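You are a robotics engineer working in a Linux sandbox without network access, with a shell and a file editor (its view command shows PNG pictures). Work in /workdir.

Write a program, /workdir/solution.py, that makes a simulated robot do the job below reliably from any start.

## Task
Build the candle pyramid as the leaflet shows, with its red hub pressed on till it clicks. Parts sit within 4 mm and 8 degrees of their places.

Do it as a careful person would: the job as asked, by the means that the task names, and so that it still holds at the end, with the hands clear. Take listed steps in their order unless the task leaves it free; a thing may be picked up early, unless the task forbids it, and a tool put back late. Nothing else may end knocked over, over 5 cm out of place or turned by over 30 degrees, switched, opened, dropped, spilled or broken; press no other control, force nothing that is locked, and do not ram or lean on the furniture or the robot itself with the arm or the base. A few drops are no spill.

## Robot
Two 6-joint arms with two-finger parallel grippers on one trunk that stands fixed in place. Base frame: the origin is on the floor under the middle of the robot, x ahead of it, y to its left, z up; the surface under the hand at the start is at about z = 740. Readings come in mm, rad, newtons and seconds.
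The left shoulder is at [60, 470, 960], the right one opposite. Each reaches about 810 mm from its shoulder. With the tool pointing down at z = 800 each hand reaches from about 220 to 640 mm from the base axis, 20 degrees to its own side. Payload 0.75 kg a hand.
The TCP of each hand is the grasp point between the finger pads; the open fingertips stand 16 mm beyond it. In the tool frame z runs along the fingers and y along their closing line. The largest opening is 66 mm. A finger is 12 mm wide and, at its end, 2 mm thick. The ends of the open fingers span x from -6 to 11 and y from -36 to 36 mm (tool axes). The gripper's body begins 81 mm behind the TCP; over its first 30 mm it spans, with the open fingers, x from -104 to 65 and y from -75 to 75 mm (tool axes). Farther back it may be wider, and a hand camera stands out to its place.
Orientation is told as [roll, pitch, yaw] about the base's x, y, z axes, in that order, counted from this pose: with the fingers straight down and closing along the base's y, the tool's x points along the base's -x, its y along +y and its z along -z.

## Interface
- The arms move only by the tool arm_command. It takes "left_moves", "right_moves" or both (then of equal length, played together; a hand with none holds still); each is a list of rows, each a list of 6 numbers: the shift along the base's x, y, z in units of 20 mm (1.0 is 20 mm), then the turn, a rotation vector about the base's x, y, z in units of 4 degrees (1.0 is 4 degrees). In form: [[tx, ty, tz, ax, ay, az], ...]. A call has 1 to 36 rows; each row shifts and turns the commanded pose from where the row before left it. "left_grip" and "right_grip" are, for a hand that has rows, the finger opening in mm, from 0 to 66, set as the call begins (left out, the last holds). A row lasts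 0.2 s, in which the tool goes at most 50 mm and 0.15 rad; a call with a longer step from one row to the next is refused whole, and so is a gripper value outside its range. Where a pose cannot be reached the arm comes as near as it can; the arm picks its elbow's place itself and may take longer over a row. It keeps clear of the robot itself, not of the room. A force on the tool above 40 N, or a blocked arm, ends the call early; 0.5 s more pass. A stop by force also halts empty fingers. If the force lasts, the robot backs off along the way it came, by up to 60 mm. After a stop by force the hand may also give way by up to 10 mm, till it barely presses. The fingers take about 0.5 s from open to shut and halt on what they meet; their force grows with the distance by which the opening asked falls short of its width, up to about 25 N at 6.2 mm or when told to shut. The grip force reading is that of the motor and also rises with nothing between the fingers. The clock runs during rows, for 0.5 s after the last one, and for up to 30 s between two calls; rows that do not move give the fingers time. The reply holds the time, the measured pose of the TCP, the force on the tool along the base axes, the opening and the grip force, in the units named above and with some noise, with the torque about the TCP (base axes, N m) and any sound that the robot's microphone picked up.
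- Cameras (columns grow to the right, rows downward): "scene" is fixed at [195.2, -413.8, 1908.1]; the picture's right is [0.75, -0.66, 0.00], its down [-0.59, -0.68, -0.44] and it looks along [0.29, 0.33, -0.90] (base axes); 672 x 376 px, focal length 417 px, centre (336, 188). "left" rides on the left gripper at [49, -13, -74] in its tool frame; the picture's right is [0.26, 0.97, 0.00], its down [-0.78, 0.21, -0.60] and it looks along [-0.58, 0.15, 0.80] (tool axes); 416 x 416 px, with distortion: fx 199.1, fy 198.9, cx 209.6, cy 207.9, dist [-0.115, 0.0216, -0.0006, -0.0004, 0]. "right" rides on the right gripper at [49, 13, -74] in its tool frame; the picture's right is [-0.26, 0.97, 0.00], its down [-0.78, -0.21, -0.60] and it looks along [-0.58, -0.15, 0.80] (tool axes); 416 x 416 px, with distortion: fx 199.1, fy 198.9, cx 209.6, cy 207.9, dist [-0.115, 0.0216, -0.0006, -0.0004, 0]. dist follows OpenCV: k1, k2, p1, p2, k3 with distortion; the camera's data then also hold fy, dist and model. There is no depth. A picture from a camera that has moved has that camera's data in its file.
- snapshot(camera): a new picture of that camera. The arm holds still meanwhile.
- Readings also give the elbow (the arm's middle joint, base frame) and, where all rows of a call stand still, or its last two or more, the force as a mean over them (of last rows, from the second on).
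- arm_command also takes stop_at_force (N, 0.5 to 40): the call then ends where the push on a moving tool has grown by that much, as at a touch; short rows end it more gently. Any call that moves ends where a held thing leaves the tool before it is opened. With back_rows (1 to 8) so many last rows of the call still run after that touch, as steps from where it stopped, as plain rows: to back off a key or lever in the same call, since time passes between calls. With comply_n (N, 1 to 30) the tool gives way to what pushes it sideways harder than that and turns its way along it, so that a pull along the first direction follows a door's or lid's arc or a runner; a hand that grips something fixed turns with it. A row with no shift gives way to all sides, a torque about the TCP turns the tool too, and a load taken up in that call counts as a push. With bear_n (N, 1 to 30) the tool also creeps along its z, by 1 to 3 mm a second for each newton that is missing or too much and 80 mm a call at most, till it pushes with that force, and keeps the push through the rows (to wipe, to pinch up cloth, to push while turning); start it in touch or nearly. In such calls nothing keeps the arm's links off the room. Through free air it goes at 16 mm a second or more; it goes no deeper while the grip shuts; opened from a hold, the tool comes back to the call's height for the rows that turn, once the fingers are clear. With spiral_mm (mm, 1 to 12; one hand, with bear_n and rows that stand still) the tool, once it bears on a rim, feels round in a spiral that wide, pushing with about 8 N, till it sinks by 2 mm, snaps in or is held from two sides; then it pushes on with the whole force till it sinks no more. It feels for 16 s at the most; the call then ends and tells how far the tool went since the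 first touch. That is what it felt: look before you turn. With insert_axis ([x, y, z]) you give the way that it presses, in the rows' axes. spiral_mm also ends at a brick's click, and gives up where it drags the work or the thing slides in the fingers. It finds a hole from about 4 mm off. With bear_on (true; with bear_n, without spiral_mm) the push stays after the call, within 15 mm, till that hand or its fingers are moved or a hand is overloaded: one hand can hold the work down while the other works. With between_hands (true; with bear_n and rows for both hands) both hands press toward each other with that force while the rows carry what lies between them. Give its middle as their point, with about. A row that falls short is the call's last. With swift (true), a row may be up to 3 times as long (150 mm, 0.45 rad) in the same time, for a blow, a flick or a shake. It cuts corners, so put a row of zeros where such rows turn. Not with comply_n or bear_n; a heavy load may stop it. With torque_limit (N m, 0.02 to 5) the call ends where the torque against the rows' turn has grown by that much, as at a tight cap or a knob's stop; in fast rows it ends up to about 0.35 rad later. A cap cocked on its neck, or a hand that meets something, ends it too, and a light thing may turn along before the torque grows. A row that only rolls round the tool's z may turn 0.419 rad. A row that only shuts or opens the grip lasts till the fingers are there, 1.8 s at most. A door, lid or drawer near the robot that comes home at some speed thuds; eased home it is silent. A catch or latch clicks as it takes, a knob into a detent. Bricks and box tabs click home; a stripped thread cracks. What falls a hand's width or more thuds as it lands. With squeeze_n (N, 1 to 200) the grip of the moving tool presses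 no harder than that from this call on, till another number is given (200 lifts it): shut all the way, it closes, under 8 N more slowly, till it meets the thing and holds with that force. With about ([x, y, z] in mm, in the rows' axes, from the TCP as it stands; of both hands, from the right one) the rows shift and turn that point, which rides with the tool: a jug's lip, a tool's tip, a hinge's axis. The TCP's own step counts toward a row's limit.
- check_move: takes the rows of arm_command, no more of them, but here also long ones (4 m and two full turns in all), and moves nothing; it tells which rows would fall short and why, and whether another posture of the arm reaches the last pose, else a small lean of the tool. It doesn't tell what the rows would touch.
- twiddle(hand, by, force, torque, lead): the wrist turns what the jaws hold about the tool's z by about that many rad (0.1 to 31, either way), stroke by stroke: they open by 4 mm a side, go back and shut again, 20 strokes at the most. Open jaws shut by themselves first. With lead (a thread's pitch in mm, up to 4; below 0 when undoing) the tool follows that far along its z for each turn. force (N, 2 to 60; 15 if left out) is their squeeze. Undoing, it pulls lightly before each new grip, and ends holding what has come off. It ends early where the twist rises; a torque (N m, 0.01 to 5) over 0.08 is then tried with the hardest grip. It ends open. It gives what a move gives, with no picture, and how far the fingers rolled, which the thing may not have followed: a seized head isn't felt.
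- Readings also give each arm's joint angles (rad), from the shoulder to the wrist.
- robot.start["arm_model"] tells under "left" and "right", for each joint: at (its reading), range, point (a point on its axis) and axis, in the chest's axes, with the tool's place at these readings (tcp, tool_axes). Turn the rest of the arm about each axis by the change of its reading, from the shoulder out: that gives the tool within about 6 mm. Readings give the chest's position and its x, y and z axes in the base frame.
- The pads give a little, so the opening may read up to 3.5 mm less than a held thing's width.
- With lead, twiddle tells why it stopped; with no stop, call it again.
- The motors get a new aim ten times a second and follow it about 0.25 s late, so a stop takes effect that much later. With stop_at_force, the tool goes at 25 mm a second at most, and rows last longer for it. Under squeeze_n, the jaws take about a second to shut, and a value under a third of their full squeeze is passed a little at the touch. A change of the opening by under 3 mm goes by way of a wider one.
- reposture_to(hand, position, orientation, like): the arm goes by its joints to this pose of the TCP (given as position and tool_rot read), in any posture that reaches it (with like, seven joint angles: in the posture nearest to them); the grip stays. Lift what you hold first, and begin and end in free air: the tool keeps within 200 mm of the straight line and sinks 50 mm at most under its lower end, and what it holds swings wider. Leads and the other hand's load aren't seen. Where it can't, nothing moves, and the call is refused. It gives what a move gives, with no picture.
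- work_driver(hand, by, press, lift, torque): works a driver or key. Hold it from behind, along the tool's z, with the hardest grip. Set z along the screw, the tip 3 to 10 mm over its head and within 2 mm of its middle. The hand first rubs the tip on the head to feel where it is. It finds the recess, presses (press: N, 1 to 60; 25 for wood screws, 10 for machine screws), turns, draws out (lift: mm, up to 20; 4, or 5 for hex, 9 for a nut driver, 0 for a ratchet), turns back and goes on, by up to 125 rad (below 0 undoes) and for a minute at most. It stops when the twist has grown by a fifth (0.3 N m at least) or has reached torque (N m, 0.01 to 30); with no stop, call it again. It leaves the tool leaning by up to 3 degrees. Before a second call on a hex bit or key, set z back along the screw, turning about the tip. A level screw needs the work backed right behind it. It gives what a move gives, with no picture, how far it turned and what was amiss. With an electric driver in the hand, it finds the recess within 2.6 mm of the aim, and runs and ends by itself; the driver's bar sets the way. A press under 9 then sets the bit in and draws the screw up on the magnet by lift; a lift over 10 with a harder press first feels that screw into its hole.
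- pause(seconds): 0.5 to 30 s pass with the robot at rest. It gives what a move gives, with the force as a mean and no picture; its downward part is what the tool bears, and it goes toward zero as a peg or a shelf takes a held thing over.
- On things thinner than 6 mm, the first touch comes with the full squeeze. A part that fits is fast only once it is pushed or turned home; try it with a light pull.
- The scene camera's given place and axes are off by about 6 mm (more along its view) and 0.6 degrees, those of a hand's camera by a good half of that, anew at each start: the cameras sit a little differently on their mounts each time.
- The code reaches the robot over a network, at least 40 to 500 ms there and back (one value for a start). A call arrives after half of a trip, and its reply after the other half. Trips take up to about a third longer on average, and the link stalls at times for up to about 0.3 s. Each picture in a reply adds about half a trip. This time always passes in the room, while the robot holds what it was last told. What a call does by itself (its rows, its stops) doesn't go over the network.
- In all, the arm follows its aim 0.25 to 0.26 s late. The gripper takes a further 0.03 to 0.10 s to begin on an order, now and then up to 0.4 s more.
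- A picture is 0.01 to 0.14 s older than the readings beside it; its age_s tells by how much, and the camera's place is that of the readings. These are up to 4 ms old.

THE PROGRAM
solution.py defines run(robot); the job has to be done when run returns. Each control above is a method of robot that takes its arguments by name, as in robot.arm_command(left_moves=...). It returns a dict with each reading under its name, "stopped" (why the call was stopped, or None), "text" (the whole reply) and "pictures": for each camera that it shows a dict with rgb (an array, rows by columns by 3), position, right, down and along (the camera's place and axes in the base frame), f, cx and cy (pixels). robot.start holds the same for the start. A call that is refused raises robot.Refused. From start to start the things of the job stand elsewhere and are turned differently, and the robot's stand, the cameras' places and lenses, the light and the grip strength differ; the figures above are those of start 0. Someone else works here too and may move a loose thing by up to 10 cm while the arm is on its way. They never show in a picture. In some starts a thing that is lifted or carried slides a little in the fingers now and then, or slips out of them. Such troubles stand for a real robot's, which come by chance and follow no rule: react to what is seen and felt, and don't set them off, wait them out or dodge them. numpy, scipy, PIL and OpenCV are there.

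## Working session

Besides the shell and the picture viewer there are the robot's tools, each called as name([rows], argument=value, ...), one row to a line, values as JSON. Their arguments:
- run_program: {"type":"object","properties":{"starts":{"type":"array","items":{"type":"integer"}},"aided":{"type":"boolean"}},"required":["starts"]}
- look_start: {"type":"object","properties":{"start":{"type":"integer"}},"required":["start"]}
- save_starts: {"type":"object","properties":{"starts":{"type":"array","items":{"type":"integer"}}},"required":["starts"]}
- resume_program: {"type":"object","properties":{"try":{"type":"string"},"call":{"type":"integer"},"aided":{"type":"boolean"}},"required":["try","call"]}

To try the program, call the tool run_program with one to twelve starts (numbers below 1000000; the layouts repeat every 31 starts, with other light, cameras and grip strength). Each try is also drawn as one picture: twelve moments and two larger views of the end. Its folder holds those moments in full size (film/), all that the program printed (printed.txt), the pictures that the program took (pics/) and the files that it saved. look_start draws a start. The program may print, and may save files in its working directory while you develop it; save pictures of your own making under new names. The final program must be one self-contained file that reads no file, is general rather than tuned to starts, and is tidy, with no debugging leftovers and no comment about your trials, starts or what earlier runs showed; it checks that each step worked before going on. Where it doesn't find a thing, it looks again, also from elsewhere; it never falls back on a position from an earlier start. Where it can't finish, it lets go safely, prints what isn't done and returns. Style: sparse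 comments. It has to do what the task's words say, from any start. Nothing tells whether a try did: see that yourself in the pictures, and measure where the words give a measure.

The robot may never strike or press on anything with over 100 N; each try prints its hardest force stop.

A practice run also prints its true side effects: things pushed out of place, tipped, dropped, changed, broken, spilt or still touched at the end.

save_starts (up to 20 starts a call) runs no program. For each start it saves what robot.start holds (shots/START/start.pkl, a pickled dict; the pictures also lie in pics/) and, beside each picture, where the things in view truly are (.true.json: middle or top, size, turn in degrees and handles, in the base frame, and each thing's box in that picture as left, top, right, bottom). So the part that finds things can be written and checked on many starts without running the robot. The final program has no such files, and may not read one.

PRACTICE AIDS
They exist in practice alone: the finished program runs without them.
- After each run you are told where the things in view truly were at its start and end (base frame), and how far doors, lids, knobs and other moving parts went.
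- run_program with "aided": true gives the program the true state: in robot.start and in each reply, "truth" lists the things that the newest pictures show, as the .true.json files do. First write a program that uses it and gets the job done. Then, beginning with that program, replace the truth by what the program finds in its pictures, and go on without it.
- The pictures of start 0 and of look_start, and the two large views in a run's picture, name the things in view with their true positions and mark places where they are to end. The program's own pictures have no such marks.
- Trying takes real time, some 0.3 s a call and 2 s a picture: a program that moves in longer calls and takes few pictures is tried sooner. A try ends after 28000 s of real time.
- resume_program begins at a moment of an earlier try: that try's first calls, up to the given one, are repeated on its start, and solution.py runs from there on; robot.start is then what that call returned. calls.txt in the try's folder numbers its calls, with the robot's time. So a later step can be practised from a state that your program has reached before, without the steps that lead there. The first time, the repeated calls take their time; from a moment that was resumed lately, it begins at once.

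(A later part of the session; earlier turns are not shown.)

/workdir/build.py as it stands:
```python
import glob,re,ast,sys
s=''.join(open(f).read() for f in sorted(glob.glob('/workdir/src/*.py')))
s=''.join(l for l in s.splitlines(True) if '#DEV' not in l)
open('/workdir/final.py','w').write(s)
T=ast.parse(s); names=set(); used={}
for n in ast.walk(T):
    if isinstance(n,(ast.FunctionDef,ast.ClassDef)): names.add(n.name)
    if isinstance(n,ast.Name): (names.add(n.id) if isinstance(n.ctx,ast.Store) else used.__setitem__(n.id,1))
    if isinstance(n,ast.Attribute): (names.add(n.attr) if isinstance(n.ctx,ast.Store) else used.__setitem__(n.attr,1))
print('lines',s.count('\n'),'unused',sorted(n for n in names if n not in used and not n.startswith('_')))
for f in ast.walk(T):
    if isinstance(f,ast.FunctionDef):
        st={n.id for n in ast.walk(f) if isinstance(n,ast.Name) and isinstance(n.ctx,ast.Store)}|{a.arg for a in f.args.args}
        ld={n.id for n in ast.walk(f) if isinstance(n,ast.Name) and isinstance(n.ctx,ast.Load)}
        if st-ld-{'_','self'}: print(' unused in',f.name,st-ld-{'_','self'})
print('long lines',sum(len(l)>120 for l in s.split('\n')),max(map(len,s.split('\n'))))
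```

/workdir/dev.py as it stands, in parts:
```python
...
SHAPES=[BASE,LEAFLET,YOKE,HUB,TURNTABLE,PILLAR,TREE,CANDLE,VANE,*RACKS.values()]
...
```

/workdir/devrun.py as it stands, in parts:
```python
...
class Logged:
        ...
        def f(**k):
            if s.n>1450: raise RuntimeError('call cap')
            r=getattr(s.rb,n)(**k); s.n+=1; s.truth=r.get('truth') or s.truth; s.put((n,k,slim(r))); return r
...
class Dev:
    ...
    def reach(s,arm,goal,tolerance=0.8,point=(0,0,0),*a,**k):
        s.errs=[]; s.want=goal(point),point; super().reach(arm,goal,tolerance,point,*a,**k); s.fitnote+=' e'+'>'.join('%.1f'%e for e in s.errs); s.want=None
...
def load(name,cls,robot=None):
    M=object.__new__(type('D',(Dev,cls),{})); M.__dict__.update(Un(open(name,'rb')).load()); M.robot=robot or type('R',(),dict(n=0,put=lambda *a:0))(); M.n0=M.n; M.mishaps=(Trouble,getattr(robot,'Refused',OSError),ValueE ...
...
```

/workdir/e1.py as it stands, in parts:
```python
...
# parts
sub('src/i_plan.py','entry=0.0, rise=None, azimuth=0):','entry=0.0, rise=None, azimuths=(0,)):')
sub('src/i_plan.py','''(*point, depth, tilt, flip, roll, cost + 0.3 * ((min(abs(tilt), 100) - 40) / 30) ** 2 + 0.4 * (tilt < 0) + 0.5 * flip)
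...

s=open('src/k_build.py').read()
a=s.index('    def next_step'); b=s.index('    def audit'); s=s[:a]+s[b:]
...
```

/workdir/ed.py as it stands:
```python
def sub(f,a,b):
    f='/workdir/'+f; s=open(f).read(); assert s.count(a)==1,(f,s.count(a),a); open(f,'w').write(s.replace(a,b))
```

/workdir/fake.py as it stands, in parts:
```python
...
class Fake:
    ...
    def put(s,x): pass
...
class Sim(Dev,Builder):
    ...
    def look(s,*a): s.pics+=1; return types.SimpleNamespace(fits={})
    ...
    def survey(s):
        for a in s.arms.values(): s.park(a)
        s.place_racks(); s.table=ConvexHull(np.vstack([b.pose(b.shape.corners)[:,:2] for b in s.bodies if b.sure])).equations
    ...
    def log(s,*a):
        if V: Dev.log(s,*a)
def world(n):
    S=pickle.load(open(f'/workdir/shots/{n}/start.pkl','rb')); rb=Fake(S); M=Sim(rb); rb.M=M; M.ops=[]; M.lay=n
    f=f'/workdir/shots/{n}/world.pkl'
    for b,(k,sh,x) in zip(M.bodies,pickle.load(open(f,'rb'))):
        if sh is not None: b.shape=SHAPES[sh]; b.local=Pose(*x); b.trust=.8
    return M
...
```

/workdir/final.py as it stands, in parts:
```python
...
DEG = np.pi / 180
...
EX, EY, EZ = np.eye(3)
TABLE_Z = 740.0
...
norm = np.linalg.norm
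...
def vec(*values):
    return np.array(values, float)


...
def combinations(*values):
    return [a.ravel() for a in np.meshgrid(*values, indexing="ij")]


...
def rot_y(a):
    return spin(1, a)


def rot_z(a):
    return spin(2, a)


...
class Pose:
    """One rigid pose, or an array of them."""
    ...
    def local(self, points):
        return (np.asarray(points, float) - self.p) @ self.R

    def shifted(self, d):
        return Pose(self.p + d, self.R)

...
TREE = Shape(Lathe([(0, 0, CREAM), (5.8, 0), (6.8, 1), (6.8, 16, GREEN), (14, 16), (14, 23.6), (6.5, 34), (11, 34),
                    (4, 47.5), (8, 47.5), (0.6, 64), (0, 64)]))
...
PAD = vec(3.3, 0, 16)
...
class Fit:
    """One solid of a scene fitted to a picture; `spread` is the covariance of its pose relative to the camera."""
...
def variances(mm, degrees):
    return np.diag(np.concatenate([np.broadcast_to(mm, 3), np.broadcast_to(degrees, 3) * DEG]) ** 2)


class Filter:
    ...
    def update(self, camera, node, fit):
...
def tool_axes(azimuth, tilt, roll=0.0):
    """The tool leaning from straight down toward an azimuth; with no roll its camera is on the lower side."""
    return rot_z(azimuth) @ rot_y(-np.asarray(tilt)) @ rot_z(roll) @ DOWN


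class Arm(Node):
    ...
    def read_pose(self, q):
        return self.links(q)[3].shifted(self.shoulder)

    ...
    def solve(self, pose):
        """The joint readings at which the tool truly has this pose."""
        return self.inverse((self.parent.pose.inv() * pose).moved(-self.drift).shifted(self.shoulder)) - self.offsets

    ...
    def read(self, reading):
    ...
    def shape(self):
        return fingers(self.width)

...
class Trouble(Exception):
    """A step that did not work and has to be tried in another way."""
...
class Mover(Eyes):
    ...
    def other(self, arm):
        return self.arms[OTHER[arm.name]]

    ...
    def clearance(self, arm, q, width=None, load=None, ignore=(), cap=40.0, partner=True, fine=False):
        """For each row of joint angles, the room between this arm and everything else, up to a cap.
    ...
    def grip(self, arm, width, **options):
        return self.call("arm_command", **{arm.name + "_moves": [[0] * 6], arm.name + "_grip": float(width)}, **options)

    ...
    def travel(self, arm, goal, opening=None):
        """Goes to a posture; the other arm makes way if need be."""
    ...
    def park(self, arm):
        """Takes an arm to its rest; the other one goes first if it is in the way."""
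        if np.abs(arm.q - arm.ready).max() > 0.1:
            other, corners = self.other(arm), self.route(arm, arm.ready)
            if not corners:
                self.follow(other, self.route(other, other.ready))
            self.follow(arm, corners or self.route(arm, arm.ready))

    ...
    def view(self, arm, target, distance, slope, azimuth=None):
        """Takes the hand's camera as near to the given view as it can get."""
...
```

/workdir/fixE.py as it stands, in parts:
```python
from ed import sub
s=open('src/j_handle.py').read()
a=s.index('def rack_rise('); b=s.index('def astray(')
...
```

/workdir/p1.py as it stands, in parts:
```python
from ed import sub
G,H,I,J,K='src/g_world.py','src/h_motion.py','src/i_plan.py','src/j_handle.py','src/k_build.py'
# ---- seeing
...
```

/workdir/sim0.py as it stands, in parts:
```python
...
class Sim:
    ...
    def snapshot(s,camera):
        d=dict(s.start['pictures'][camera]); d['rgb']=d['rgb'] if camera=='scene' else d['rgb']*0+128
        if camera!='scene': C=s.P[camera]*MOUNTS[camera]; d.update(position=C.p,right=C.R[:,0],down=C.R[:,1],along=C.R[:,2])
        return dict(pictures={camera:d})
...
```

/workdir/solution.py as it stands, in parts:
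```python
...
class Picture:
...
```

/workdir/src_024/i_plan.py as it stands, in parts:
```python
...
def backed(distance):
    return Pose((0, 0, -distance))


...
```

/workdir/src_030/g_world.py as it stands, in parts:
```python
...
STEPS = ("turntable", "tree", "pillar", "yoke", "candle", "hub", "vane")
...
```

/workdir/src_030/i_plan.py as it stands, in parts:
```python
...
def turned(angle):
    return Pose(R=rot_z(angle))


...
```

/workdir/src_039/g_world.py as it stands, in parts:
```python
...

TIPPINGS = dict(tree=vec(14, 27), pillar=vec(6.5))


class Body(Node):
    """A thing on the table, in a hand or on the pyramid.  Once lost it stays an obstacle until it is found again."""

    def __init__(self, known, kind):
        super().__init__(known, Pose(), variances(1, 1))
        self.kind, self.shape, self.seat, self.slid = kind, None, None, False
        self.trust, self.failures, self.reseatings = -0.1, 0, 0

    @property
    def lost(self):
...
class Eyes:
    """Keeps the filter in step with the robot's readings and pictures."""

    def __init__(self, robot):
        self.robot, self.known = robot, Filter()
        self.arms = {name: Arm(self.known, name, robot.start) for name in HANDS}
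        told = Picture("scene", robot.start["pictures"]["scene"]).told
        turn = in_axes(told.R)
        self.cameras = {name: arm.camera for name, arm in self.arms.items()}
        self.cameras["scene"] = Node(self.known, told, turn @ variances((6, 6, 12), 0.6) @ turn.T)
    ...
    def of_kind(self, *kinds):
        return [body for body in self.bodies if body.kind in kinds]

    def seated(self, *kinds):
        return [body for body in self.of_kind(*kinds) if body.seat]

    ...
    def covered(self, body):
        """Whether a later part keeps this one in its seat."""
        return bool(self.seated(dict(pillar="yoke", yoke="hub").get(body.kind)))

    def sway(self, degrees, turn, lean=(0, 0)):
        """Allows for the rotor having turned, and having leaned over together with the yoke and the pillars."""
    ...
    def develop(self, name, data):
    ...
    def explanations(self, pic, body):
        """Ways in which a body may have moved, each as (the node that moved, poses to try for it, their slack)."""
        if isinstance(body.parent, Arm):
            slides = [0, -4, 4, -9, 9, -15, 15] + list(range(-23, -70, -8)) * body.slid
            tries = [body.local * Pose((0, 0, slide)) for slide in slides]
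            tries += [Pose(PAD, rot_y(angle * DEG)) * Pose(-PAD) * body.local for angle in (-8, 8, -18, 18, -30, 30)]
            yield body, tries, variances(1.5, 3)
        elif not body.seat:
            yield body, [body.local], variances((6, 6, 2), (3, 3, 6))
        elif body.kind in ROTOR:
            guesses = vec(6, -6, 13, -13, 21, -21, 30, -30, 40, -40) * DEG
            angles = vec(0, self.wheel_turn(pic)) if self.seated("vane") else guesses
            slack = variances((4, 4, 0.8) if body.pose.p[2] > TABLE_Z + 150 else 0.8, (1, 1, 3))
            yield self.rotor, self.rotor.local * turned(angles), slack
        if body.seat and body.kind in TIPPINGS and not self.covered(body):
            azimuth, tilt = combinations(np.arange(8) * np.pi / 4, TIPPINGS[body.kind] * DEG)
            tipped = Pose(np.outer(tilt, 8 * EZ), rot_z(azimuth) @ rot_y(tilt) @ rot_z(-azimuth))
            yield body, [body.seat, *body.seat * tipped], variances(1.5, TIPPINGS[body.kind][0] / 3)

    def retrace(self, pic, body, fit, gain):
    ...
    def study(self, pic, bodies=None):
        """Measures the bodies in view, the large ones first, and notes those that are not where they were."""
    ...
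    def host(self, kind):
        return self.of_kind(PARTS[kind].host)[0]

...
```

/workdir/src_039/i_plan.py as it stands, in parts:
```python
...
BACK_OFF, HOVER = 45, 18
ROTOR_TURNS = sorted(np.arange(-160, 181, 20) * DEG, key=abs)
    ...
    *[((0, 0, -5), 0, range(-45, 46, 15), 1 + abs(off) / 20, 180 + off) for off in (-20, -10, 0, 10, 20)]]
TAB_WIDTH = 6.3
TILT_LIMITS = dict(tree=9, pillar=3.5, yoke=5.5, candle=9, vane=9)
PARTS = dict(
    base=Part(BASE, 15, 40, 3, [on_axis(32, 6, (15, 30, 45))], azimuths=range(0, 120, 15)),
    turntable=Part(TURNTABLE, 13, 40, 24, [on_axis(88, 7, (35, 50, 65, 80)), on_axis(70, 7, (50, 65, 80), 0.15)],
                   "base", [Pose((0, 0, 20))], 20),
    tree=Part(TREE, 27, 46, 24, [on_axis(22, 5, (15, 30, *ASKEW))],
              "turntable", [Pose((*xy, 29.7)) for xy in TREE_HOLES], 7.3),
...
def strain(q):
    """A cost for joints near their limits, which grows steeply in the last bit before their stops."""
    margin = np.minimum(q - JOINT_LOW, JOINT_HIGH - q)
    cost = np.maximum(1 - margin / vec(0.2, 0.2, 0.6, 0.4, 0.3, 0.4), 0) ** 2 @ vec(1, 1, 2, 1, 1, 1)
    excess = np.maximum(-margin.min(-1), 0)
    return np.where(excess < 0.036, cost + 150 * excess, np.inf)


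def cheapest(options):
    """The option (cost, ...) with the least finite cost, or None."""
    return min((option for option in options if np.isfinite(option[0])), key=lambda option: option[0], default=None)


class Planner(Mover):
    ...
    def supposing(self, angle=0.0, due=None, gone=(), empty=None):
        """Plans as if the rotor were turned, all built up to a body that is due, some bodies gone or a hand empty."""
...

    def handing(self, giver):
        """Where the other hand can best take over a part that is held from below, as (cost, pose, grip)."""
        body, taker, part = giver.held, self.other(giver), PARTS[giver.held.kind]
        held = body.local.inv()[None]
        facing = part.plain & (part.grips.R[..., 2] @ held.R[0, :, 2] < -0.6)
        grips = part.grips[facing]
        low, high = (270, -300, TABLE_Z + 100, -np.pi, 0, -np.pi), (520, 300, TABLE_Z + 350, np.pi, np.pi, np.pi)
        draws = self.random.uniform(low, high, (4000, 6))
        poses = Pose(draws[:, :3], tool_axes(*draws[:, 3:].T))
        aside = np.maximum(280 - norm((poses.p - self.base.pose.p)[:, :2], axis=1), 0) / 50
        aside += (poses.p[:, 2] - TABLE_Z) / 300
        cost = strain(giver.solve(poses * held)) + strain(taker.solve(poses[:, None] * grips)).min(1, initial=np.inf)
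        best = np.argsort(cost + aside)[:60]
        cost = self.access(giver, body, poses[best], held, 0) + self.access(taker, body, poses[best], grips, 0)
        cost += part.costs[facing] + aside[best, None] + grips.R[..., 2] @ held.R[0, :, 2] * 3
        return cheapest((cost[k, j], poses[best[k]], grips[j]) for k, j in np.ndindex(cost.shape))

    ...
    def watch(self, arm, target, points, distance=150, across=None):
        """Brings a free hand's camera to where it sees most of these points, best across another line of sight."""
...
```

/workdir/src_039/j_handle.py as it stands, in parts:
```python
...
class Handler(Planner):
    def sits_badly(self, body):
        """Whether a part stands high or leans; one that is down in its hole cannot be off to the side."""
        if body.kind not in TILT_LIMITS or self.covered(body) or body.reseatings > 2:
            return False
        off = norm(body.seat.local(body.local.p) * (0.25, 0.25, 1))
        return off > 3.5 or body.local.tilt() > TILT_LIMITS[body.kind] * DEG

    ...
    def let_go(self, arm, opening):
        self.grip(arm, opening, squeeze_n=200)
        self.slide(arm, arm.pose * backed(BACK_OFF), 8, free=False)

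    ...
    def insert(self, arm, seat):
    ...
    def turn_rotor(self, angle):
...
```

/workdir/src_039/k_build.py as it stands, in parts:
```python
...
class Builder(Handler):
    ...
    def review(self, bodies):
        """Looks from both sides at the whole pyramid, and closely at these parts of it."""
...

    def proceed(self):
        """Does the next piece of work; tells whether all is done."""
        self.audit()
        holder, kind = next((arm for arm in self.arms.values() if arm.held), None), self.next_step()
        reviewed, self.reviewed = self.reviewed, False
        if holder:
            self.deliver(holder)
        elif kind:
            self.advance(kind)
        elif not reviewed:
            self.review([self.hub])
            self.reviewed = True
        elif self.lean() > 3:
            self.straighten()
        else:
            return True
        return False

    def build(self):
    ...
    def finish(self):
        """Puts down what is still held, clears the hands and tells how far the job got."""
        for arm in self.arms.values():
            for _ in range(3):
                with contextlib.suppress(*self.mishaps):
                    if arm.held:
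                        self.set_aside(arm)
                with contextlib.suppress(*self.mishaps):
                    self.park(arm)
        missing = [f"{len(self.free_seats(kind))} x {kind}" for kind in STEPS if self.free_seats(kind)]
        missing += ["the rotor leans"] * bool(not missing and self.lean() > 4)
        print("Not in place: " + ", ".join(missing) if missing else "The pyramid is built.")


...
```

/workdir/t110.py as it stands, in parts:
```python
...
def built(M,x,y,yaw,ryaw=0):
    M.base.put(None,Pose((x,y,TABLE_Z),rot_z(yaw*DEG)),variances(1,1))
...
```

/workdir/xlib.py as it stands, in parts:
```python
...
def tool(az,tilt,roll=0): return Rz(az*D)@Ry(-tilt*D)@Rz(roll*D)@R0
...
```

```bash
cd /workdir && cat > fixF.py <<'E'
from ed import sub
sub('src/g_world.py','''TIPPINGS = dict(tree=vec(14, 27), pillar=vec(6.5))

''','''TIPPINGS = dict(tree=vec(14, 27), pillar=vec(6.5))


def tippings(degrees, count):
    """A part's poses on its seat when it has tipped by these angles to one of so many sides."""
    azimuth, tilt = combinations(np.arange(count) * 2 * np.pi / count, degrees * DEG)
    return Pose(np.outer(tilt, 8 * EZ), rot_z(azimuth) @ rot_y(tilt) @ rot_z(-azimuth))


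STANCES = [Pose(), *tippings(vec(17), 12)]

''')
sub('src/g_world.py','''            azimuth, tilt = combinations(np.arange(8) * np.pi / 4, TIPPINGS[body.kind] * DEG)
            tipped = Pose(np.outer(tilt, 8 * EZ), rot_z(azimuth) @ rot_y(tilt) @ rot_z(-azimuth))
            yield body, [body.seat, *body.seat * tipped], variances(1.5, TIPPINGS[body.kind][0] / 3)
''','''            angles = TIPPINGS[body.kind]
            yield body, [body.seat, *body.seat * tippings(angles, 8)], variances(1.5, angles[0] / 3)

    def stance_scores(self, pic, tree):
        """How much a picture speaks for each way in which a tree may stand in its hole."""
        scene = self.scene(pic.name, without=[tree])
        return np.array([Fit(pic, [(TREE, self.rotor.pose * tree.seat * stance), *scene], 0, variances(1.5, 1)).evidence
                         for stance in STANCES])
''')
sub('src/i_plan.py','''TAB_WIDTH = 6.3
''','''TAB_WIDTH, TREE_TOP, PINCH = 6.3, vec(0, 0, 48), 27
''')
sub('src/i_plan.py','''    def handing(self, giver):
''','''    def righting(self, arm, tree):
        """The best way to pinch a tipped tree's top and bring it over its hole, as (cost, arm, tree, tool's pose)."""
        azimuth, tilt, flip, roll = combinations(np.arange(0, 360, 10) * DEG, np.arange(50, 91, 10) * DEG,
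                                                 vec(0, np.pi), vec(-20, 0, 20) * DEG)
        ends = [Pose(pose(TREE_TOP), tool_axes(azimuth, tilt, flip + roll)) * Pose(4 * EZ - PAD)
                for pose in (tree.pose, self.rotor.pose * tree.seat)]
        q = np.array([arm.solve(tools * backed(back)) for back in (0, 20, BACK_OFF) for tools in ends])
        cost = strain(q).max(0) + np.abs(roll) + self.random.random(len(roll)) * self.unrest
        room = np.where(np.isfinite(cost) & (np.ptp(q, axis=0) < 0.9).all(-1), 12.0, 0)
        for station, width in [*zip(q, itertools.repeat(PINCH)), (q[1], 0)]:
            ok, ignore = room > 5, [tree] + self.of_kind("candle") * (not width)
            if ok.any():
                room[ok] = np.minimum(room[ok], self.clearance(arm, station[ok], width, False, ignore, 12, False, True))
        cost = np.where(room > 5, cost + 3 * (1 - room / 12) ** 2, np.inf)
        return cost.min(), arm, tree, ends[0][cost.argmin()]

    def handing(self, giver):
''')
sub('src/j_handle.py','''        if body.kind not in TILT_LIMITS or self.covered(body) or body.reseatings > 2:
            return False
''','''        caged = body.kind == "tree" and self.seated("yoke")
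        if body.kind not in TILT_LIMITS or self.covered(body) or caged or body.reseatings > 2:
            return False
''')
s=open('src/j_handle.py').read()
s+='''
    def pinch_upright(self, arm, tree, tool):
        """Takes a tipped tree lightly by its top and swings it upright in its hole."""
        self.tag = "right tree"  #DEV
        top = tree.pose(TREE_TOP)
        self.park(self.other(arm))
        self.travel(arm, arm.solve(tool * backed(BACK_OFF)), PINCH)
        for distance in (25, 10, 0):
            self.look(arm.name)
            shift = tree.pose(TREE_TOP) - top
            self.log("pinch", distance, shift, tree.local.tilt() / DEG, self.fitnote)  #DEV
            if norm(shift) > 8:
                return self.let_go(arm, PINCH)
            self.reach(arm, tool.shifted(shift) * backed(distance), 1 + distance / 10, step=6)
        self.grip(arm, 0, squeeze_n=3)
        swing = (self.rotor.pose * tree.seat)(TREE_TOP) - tree.pose(TREE_TOP)
        self.log("pinched", arm.width, arm.pose.R.T @ swing)  #DEV
        self.reach(arm, arm.pose.shifted(0.85 * swing), 2, step=2)
        tree.put(self.rotor, tree.seat, variances(1.5, 4))
        self.sway(0.5, 4)
        self.let_go(arm, PINCH)

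    def right_tree(self, trees):
        """Stands up one of these trees under the yoke, after turning it to where a hand gets at it."""
        for _ in range(3):
            for angle in ROTOR_TURNS:
                with self.supposing(angle):
                    best = cheapest(self.righting(arm, tree) for arm in self.arms.values() for tree in trees)
                if best:
                    break
            else:
                break
            self.log("righting", angle / DEG, best[0], best[1].name, self.bodies.index(best[2]))  #DEV
            if not angle:
                return self.pinch_upright(*best[1:])
            self.turn_rotor(angle)
        raise Trouble("a tipped tree is out of reach")
'''
open('src/j_handle.py','w').write(s)
sub('src/k_build.py','''    def proceed(self):
''','''    def judge_trees(self):
        """Looks at the trees from one side after another till it is plain for each whether it stands or has tipped."""
        self.tag = "judge"  #DEV
        scores = {tree: np.zeros(len(STANCES)) for tree in self.seated("tree")}
        unclear, sight = list(scores), None
        for arm in list(self.arms.values()) * 2:
            points = np.vstack([tree.pose(np.outer((20, 40, 60), EZ)) for tree in unclear])
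            with contextlib.suppress(Trouble):
                self.watch(arm, points.mean(0), points, 190, sight)
                pic = self.look(arm.name)
                sight = points.mean(0) - pic.pose.p
                for tree, score in scores.items():
                    score += self.stance_scores(pic, tree)
                    best = score.argmax() if score.max() > max(score[0], 0) + 0.08 else 0
                    tree.put(self.rotor, tree.seat * STANCES[best], variances(1, 2))
                    self.log("stance", self.bodies.index(tree), best, (100 * score).round().astype(int).tolist())  #DEV
            self.park(arm)
            unclear = [tree for tree, score in scores.items() if abs(score[0] - score[1:].max()) < 0.15]
            if not unclear:
                break

    def leaning(self, *kinds):
        return [body for body in self.seated(*kinds) if body.local.tilt() > 9 * DEG]

    def proceed(self):
''')
sub('src/k_build.py','''            self.review([self.hub])
            self.reviewed = True
''','''            self.review([self.hub])
            self.judge_trees()
            self.reviewed = True
        elif self.leaning("tree"):
            self.right_tree(self.leaning("tree"))
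''')
sub('src/k_build.py','''        print("Not in place''','''        missing += [f"a {body.kind} leans" for body in self.leaning(*STEPS)]
        print("Not in place''')
E
python fixF.py && python build.py && cat > r461.py <<'E'
import sys; sys.path.insert(0,'/workdir')
from devrun import *
def setup(robot):
    S=pickle.load(open('/workdir/shots/27/start.pkl','rb')); S.update({k:v for k,v in robot.start.items() if k!='pictures'})
    S['pictures']={n:robot.snapshot(camera=n)['pictures'][n] for n in ('scene','left','right')}
    rb=Logged(robot); rb.start=S; M=type('D',(Dev,Builder),{})(rb)
    for a in M.arms.values(): a.command=a.read_pose(a.aim)
    for b,(k,sh,x) in zip(M.bodies,pickle.load(open('/workdir/shots/27/world.pkl','rb'))):
        if sh is not None: b.shape=SHAPES[sh]; b.put(None,Pose(*x),variances((10,10,.5),(.2,.2,3))); b.trust=.8
    M.base.put(None,Pose((425,-88,TABLE_Z),rot_z(-88*DEG)),variances((2,2,.1),(.1,.1,1)))
    for k in STEPS:
        for b,s in zip(M.of_kind(k),PARTS[k].seats): b.put(M.host(k),s,variances(.5,.7)); b.seat=s; b.trust=.8
    M.rotor.local=turned(128*DEG)*M.rotor.local
    M.table=ConvexHull(np.vstack([b.pose(b.shape.corners)[:,:2] for b in M.bodies if b.sure])).equations
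    fixed=M.of_kind('base','leaflet','rack','pillar','yoke','candle')
    for n in ('scene','left','right'): M.study(M.develop(n,S['pictures'][n]),fixed if n=='scene' else [])
    for a in M.arms.values():
        for d,sl in ((420,50),(330,35)):
            M.view(a,M.base.pose((0,0,60)),d,sl*DEG); M.look(a.name,fixed); M.log(M.fitnote,M.base.pose.p,M.base.trust)
        M.park(a)
    for b in M.bodies: b.trust=.8 if b.shape else b.trust
    M.survey=lambda:0
    M.checkpoint=lambda:print('== round',rb.n,[(t['name'][-4:],np.round(t['centre']).tolist()) for t in (rb.truth.get('things',[]) if isinstance(rb.truth,dict) else rb.truth or []) if 'tree' in t['name']],[b.pose((0,0,32)).round().tolist() for b in M.of_kind('tree')],flush=True) or (time.time()-T0>420 and 1/0)
    return M
def run(robot):
    global T0; T0=time.time()
    try: M=setup(robot); M.build(); M.finish()
    except Exception: traceback.print_exc(file=sys.stdout)
    print('took',time.time()-T0)
E
cat > t112.py <<'E'
from t110 import *
import fake; fake.V=1
M=world(27); M.survey(); built(M,425,-88,-88,128)
for tree in M.of_kind('tree'):
    az=(160-40)*DEG; tree.local=tree.seat*Pose((0,0,2),rot_z(az)@rot_y(18*DEG)@rot_z(-az))
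M.want_kind='tree'
for k in range(4):
    t=time.time()
    if M.leaning('tree'):
        try: M.right_tree(M.leaning('tree'))
        except Trouble as e: print('trouble',e)
        for a in M.arms.values(): M.park(a)
    print(k,len(M.leaning('tree')),time.time()-t,M.ops)
E
timeout 150 python t112.py
```

```text
lines 2869 unused ['run']
long lines 0 120
2 righting 0.0 0.57 right 13
3 pinch 25 [0. 0. 0.] 18.0 
4 pinch 10 [0. 0. 0.] 18.0  e0.1
5 pinch 0 [0. 0. 0.] 18.0  e0.1 e0.4
7 pinched 27 [ -8.29   4.88 -11.3 ]
0 2 0.5286407470703125 []
11 righting 0.0 1.23 left 11
12 pinch 25 [0. 0. 0.] 18.0  e0.1 e0.4 e0.0 e0.0
13 pinch 10 [0. 0. 0.] 18.0  e0.1 e0.4 e0.0 e0.0 e0.0
14 pinch 0 [0. 0. 0.] 18.0  e0.1 e0.4 e0.0 e0.0 e0.0 e0.1
16 pinched 27 [  0.3  -14.83  -0.17]
1 1 0.30058956146240234 []
20 righting -20.0 1.19 right 12
24 turned right -20.0 [  0.   0.   0.   0.   0. -20.]
24 righting 0.0 1.19 right 12
25 pinch 25 [0. 0. 0.] 18.0  e0.1 e0.4 e0.0 e0.0 e0.0 e0.1 e0.0 e0.0
26 pinch 10 [0. 0. 0.] 18.0  e0.1 e0.4 e0.0 e0.0 e0.0 e0.1 e0.0 e0.0 e0.0
27 pinch 0 [0. 0. 0.] 18.0  e0.1 e0.4 e0.0 e0.0 e0.0 e0.1 e0.0 e0.0 e0.0 e0.0
29 pinched 13 [  0.51 -11.9    8.84]
2 0 1.0015738010406494 ['T-20']
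3 0 3.170967102050781e-05 ['T-20']
```

```bash
cd /workdir && cat > t113.py <<'E'
"stance scores on logged review pictures"
from devrun import *
def recs(f):
    fh=open(f,'rb')
    while True:
        try: yield pickle.load(fh)
        except Exception: return
for d in sorted(glob.glob('runs/03[0-7]_*')):
    if not os.path.exists(d+'/log.pks'): continue
    files=sorted(glob.glob(d+'/pics/*.json')); pos={f:np.array(json.load(open(f))['position']) for f in files if 'true' not in f}
    snap=None
    for r in recs(d+'/log.pks'):
        if r[0]=='snapshot': snap=r[2]
        if r[0]=='pic' and r[2]['tag']=='review' and sum(b[4]=='hub' for b in r[2]['bodies'])==6:
            e=r[2]; data=dict(snap['pictures'][e['name']]); f=min(pos,key=lambda f:norm(pos[f]-data['position']))
            data['rgb']=cv2.imread(f[:-5]+'.png')[...,::-1].copy(); pic=Picture(e['name'],data); pic.pose=Pose(*e['pose']); pic.white=e['white']
            B=[(k,SHAPES[i],Pose(*p)) for k,i,p,l,_ in e['bodies'] if i is not None and not l]; rotor=[p for k,s,p in B if k=='turntable'][0]
            arms=[(f(round(float(w),1)),Pose(*p)) for p,w,q in e['arms'].values() for f in (fingers,hand_body)]; out=[]
            for j,(k,s,p) in enumerate(B):
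                if k=='tree':
                    seat=min(PARTS['tree'].seats,key=lambda s:norm((rotor*s).p-p.p)); scene=[(s,p) for i,(k,s,p) in enumerate(B) if i!=j]+arms
                    sc=np.array([Fit(pic,[(TREE,rotor*seat*st),*scene],0,variances(1.5,1)).evidence for st in STANCES]); out.append('%3d/%3d'%(100*sc[0],100*sc[1:].max()))
            print(d[5:],e['name'][0],*out,flush=True)
E
(timeout 400 python t113.py > /tmp/t113.txt 2>&1 &) ; cp r461.py solution.py; sleep 12; cat /tmp/t113.txt; tail -2 runs/040_start461/calls.txt
```

```text
Traceback (most recent call last):
  File "/workdir/t113.py", line 15, in <module>
    e=r[2]; data=dict(snap['pictures'][e['name']]); f=min(pos,key=lambda f:norm(pos[f]-data['position']))
                                                      ~~~^^^^^^^^^^^^^^^^^^^^^^^^^^^^^^^^^^^^^^^^^^^^^^^^
ValueError: min() iterable argument is empty
1276 2118.5 s snapshot
1277 2122.8 s arm_command
```

resume_program(try="040_start461", call=1277, aided=true)

```text
start 461: the program ran to its end; ended at 2576 s after 155 calls; force stops 0; side effects: none; picture: runs/041_start461/film.png
truly, at the start (base frame, mm): pyramid base middle [425.0, -86.0, 760.0], turned -88.0 degrees; turntable middle [671.0, -472.0, 844.0], turned -52.0 degrees; little fir tree middle [337.0, 267.0, 772.0], turned 122.0 degrees; pyramid candle middle [260.0, 384.0, 782.0], turned -94.0 degrees; little fir tree middle [622.0, 307.0, 772.0], turned -160.0 degrees; pyramid candle middle [256.0, 339.0, 782.0], turned -94.0 degrees; little fir tree middle [260.0, -219.0, 772.0], turned -163.0 degrees; pyramid candle middle [253.0, 294.0, 782.0], turned -94.0 degrees; turned pillar middle [518.0, -241.0, 841.0], turned -83.0 degrees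; turned pillar middle [523.0, -286.0, 841.0], turned -83.0 degrees; turned pillar middle [529.0, -331.0, 841.0], turned -83.0 degrees; three-armed yoke middle [343.0, -392.0, 745.0], turned -93.0 degrees; pyramid vane middle [573.0, 143.0, 747.0], turned -93.0 degrees; pyramid vane middle [444.0, 409.0, 756.0], turned 140.0 degrees; pyramid vane middle [456.0, 281.0, 765.0], turned 0.0 degrees; pyramid vane middle [456.0, 231.0, 765.0], turned 0.0 degrees
truly, at the end (base frame, mm): pyramid base middle [425.0, -88.0, 760.0], turned -88.0 degrees; turntable middle [422.0, -85.0, 864.0], turned 1.0 degrees; little fir tree middle [424.0, -120.0, 822.0], turned 131.0 degrees; pyramid candle middle [462.0, -18.0, 801.0], turned -15.0 degrees; little fir tree middle [386.0, -66.0, 819.0], turned -105.0 degrees; pyramid candle middle [346.0, -91.0, 801.0], turned 14.0 degrees; little fir tree middle [453.0, -69.0, 821.0], turned -134.0 degrees; pyramid candle middle [467.0, -155.0, 801.0], turned 74.0 degrees; turned pillar middle [390.0, -148.0, 835.0], turned -67.0 degrees; turned pillar middle [493.0, -83.0, 835.0], turned -43.0 degrees; turned pillar middle [385.0, -26.0, 835.0], turned -133.0 degrees; three-armed yoke middle [411.0, -69.0, 916.0], turned 32.0 degrees; pyramid vane middle [415.0, -7.0, 978.0], turned 91.0 degrees; pyramid vane middle [354.0, -118.0, 980.0], turned -149.0 degrees; pyramid vane middle [419.0, -153.0, 984.0], turned -89.0 degrees; pyramid vane middle [479.0, -42.0, 982.0], turned 31.0 degrees
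27, -25, -11, -16, -21]
130 stance 12 5 [0, 0, 0, 1, 1, 23, 9, -8, -14, -13, 0, 0, 0]
130 stance 13 0 [2, 0, 0, -1, 1, -1, -9, -13, -15, -5, 0, 0, 0]
133 stance 11 0 [58, -52, -17, -36, 0, -16, -18, -36, -13, -26, -42, -46, -50]
133 stance 12 5 [-23, -2, -8, -18, 27, 57, 38, 5, -33, -24, 0, -10, -6]
133 stance 13 0 [27, -16, -16, -13, -5, -1, -8, -17, -3, 0, -15, -22, -12]
== round 134 [('tree', [424.0, -120.0, 822.0]), ('tree', [386.0, -66.0, 819.0]), ('tree', [453.0, -69.0, 821.0])] [[454.0, -70.0, 822.0], [387.0, -66.0, 820.0], [425.0, -121.0, 823.0]]
134 righting 0.0 1.01 right 12
last look: no free way; trying again
== round 136 [('tree', [424.0, -120.0, 822.0]), ('tree', [386.0, -66.0, 819.0]), ('tree', [453.0, -69.0, 821.0])] [[454.0, -70.0, 822.0], [387.0, -66.0, 820.0], [425.0, -121.0, 823.0]]
140 lean [ -7.66  -6.59 215.73]
145 lean [ -7.67  -6.83 215.73]
148 stance 11 0 [31, -19, 3, 11, -5, -13, -21, -23, -17, -20, -24, -27, -22]
148 stance 12 5 [-19, -37, -28, -6, 17, 31, 7, -25, -21, -45, -43, -50, -41]
148 stance 13 0 [9, -6, 5, 0, 0, 0, 0, -2, -1, -6, -14, -23, -21]
151 stance 11 0 [67, -31, -2, -10, 5, -23, -44, -53, -40, -22, -11, -47, -30]
151 stance 12 5 [-21, -37, -28, -6, 11, 43, 10, -32, -24, -44, -42, -50, -41]
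151 stance 13 0 [40, -11, -4, -6, -10, -25, -17, -25, -18, -21, -8, -15, -34]
== round 152 [('tree', [424.0, -120.0, 822.0]), ('tree', [386.0, -66.0, 819.0]), ('tree', [453.0, -69.0, 821.0])] [[454.0, -70.0, 822.0], [387.0, -66.0, 820.0], [425.0, -121.0, 823.0]]
Traceback (most recent call last):
  File "solution.py", line 27, in run
    try: M=setup(robot); M.build(); M.finish()
                         ~~~~~~~^^
  File "/workdir/src/k_build.py", line 252, in build
    self.checkpoint()  #DEV
    ~~~~~~~~~~~~~~~^^
  File "solution.py", line 23, in <lambda>
    M.checkpoint=lambda:print('== round',rb.n,[(t['name'][-4:],np.round(t['centre']).tolist()) for t in (rb.truth.get('things',[]) if isinstance(rb.truth,dict) else rb.truth or []) if 'tree' in t['name']],[b.pose((0,0,32)).round().tolist() for b in M.of_kind('tree')],flush=True) or (time.time()-T0>420 and 1/0)
                                                                                                                                                                                                                                                                                                                   ~^~
ZeroDivisionError: division by zero
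took 452.8196566104889
```

```bash
cd /workdir && cp final_039.py solution.py && mv src src_041_untested && cp -r src_039 src && python build.py && cmp final.py solution.py && cmp solution.py runs/040_start464/solution.py && cmp solution.py runs/039_start414/solution.py && echo restored && python - <<'E'
import glob,json,os,cv2,numpy as np
ims=[]
for d in sorted(glob.glob('runs/039_*')):
    im=cv2.imread(d+'/film.png')[690:960,:640].copy(); cv2.putText(im,d[-3:],(2,18),0,.7,(255,255,0),2); ims.append(im)
cv2.imwrite('v/b.png',np.vstack([np.hstack(ims[i:i+3]) for i in range(0,12,3)]))
ims=[]
for d in sorted(glob.glob('runs/039_*')+glob.glob('runs/040_*')):
    ps=sorted(glob.glob(d+'/pics/*.png'),key=lambda p:int(os.path.basename(p).split('_')[0]))
    for p in (ps[-4],ps[-2]):
        j=json.load(open(p[:-4]+'.json')); up=np.array([j['right'][2],j['down'][2]]); up/=np.linalg.norm(up)
        c=np.array([208,130.])-up*18; M=cv2.getRotationMatrix2D(tuple(c),np.degrees(np.arctan2(up[0],-up[1])),1.5); M[:,2]+=120-c
        im=cv2.warpAffine(cv2.imread(p),M,(240,240),flags=cv2.INTER_CUBIC); im=(255*(im/255.)**.7).astype(np.uint8); cv2.putText(im,d[-3:],(2,14),0,.55,(0,255,255),2); ims.append(im)
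cv2.imwrite('v/c.png',np.vstack([np.hstack(ims[i:i+8]) for i in range(0,48,8)]))
E
```

```text
lines 2779 unused ['run']
long lines 0 120
restored
```

View /workdir/v/b.png

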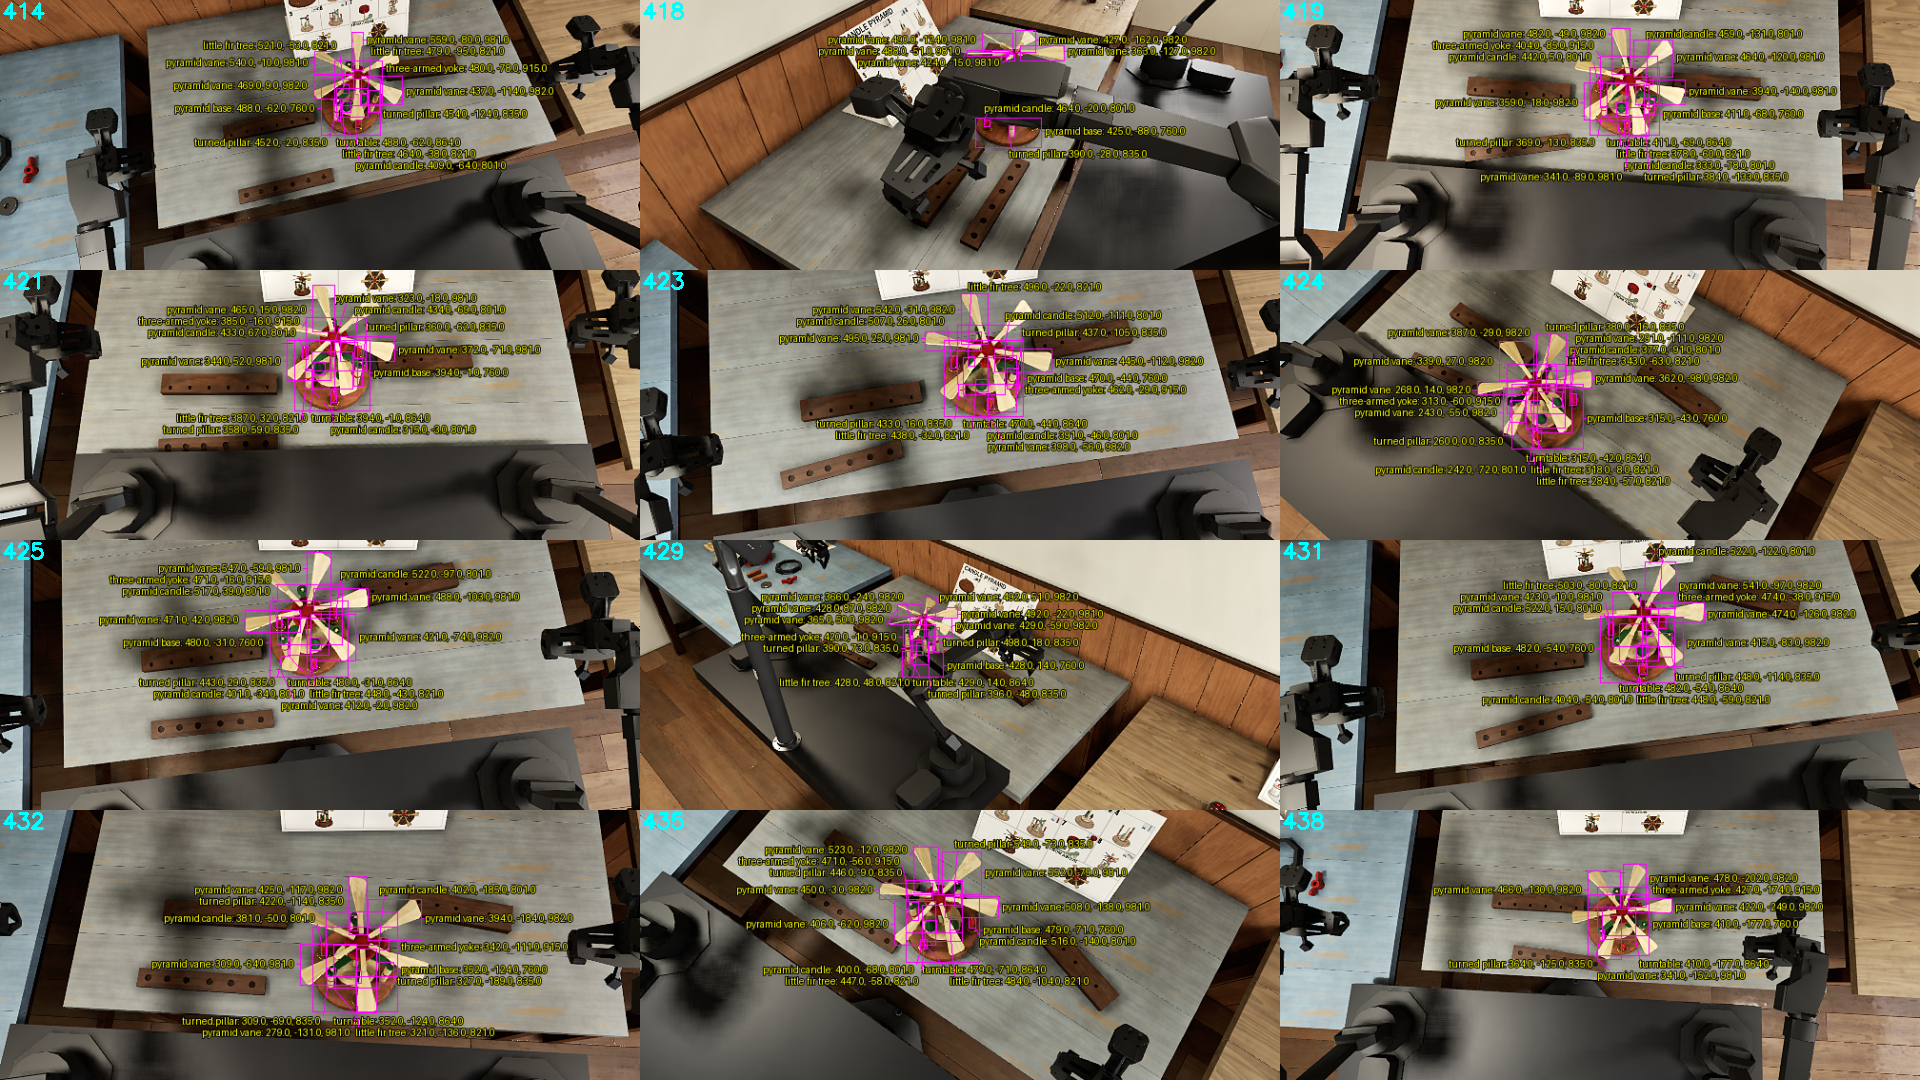

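View /workdir/v/c.png

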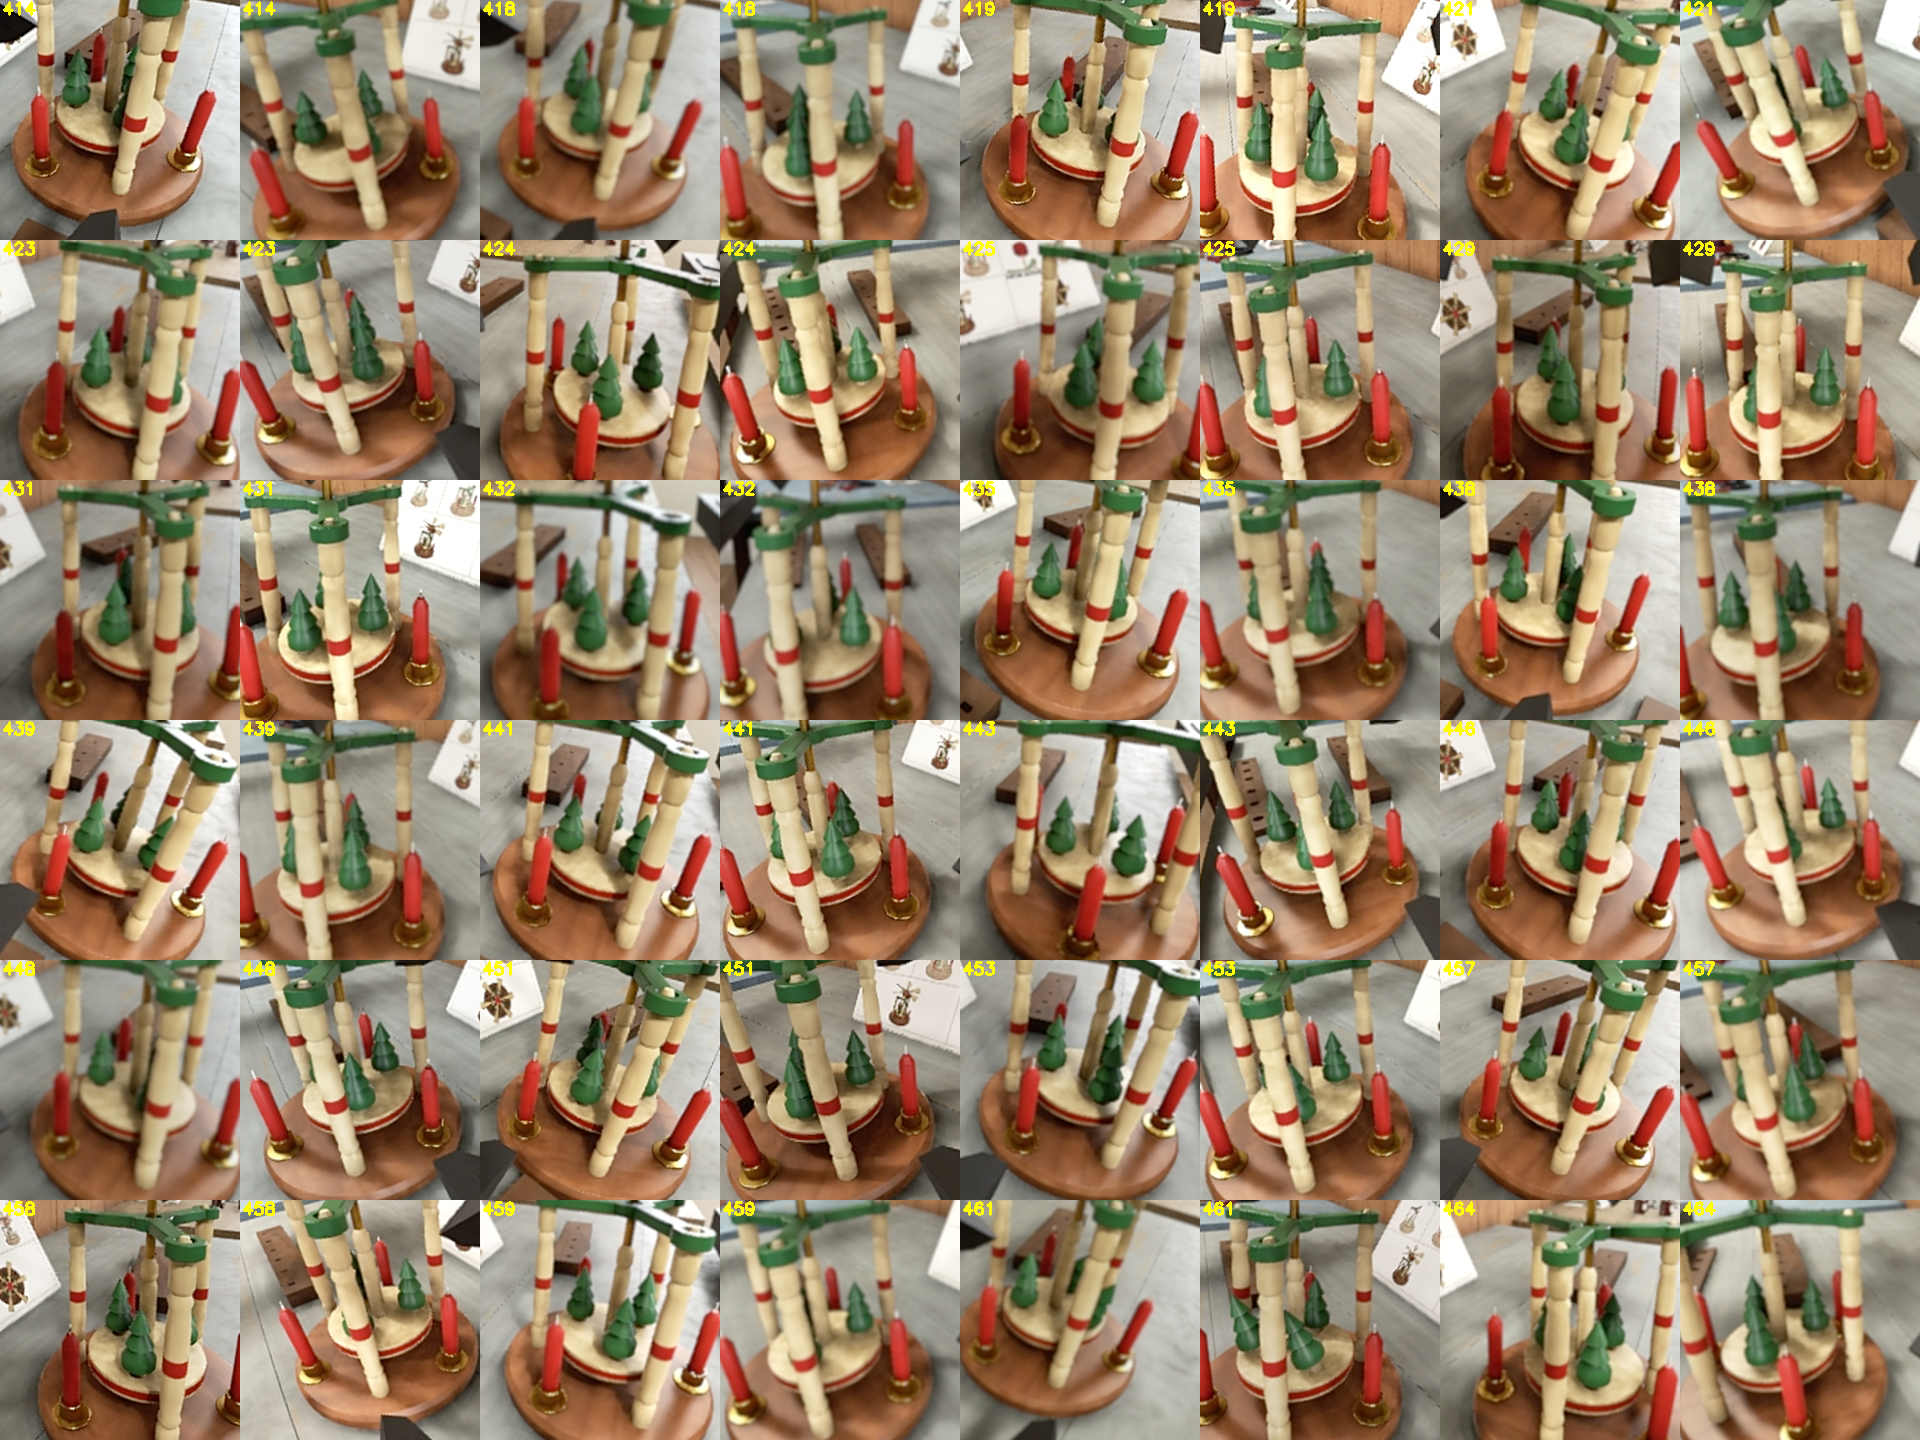

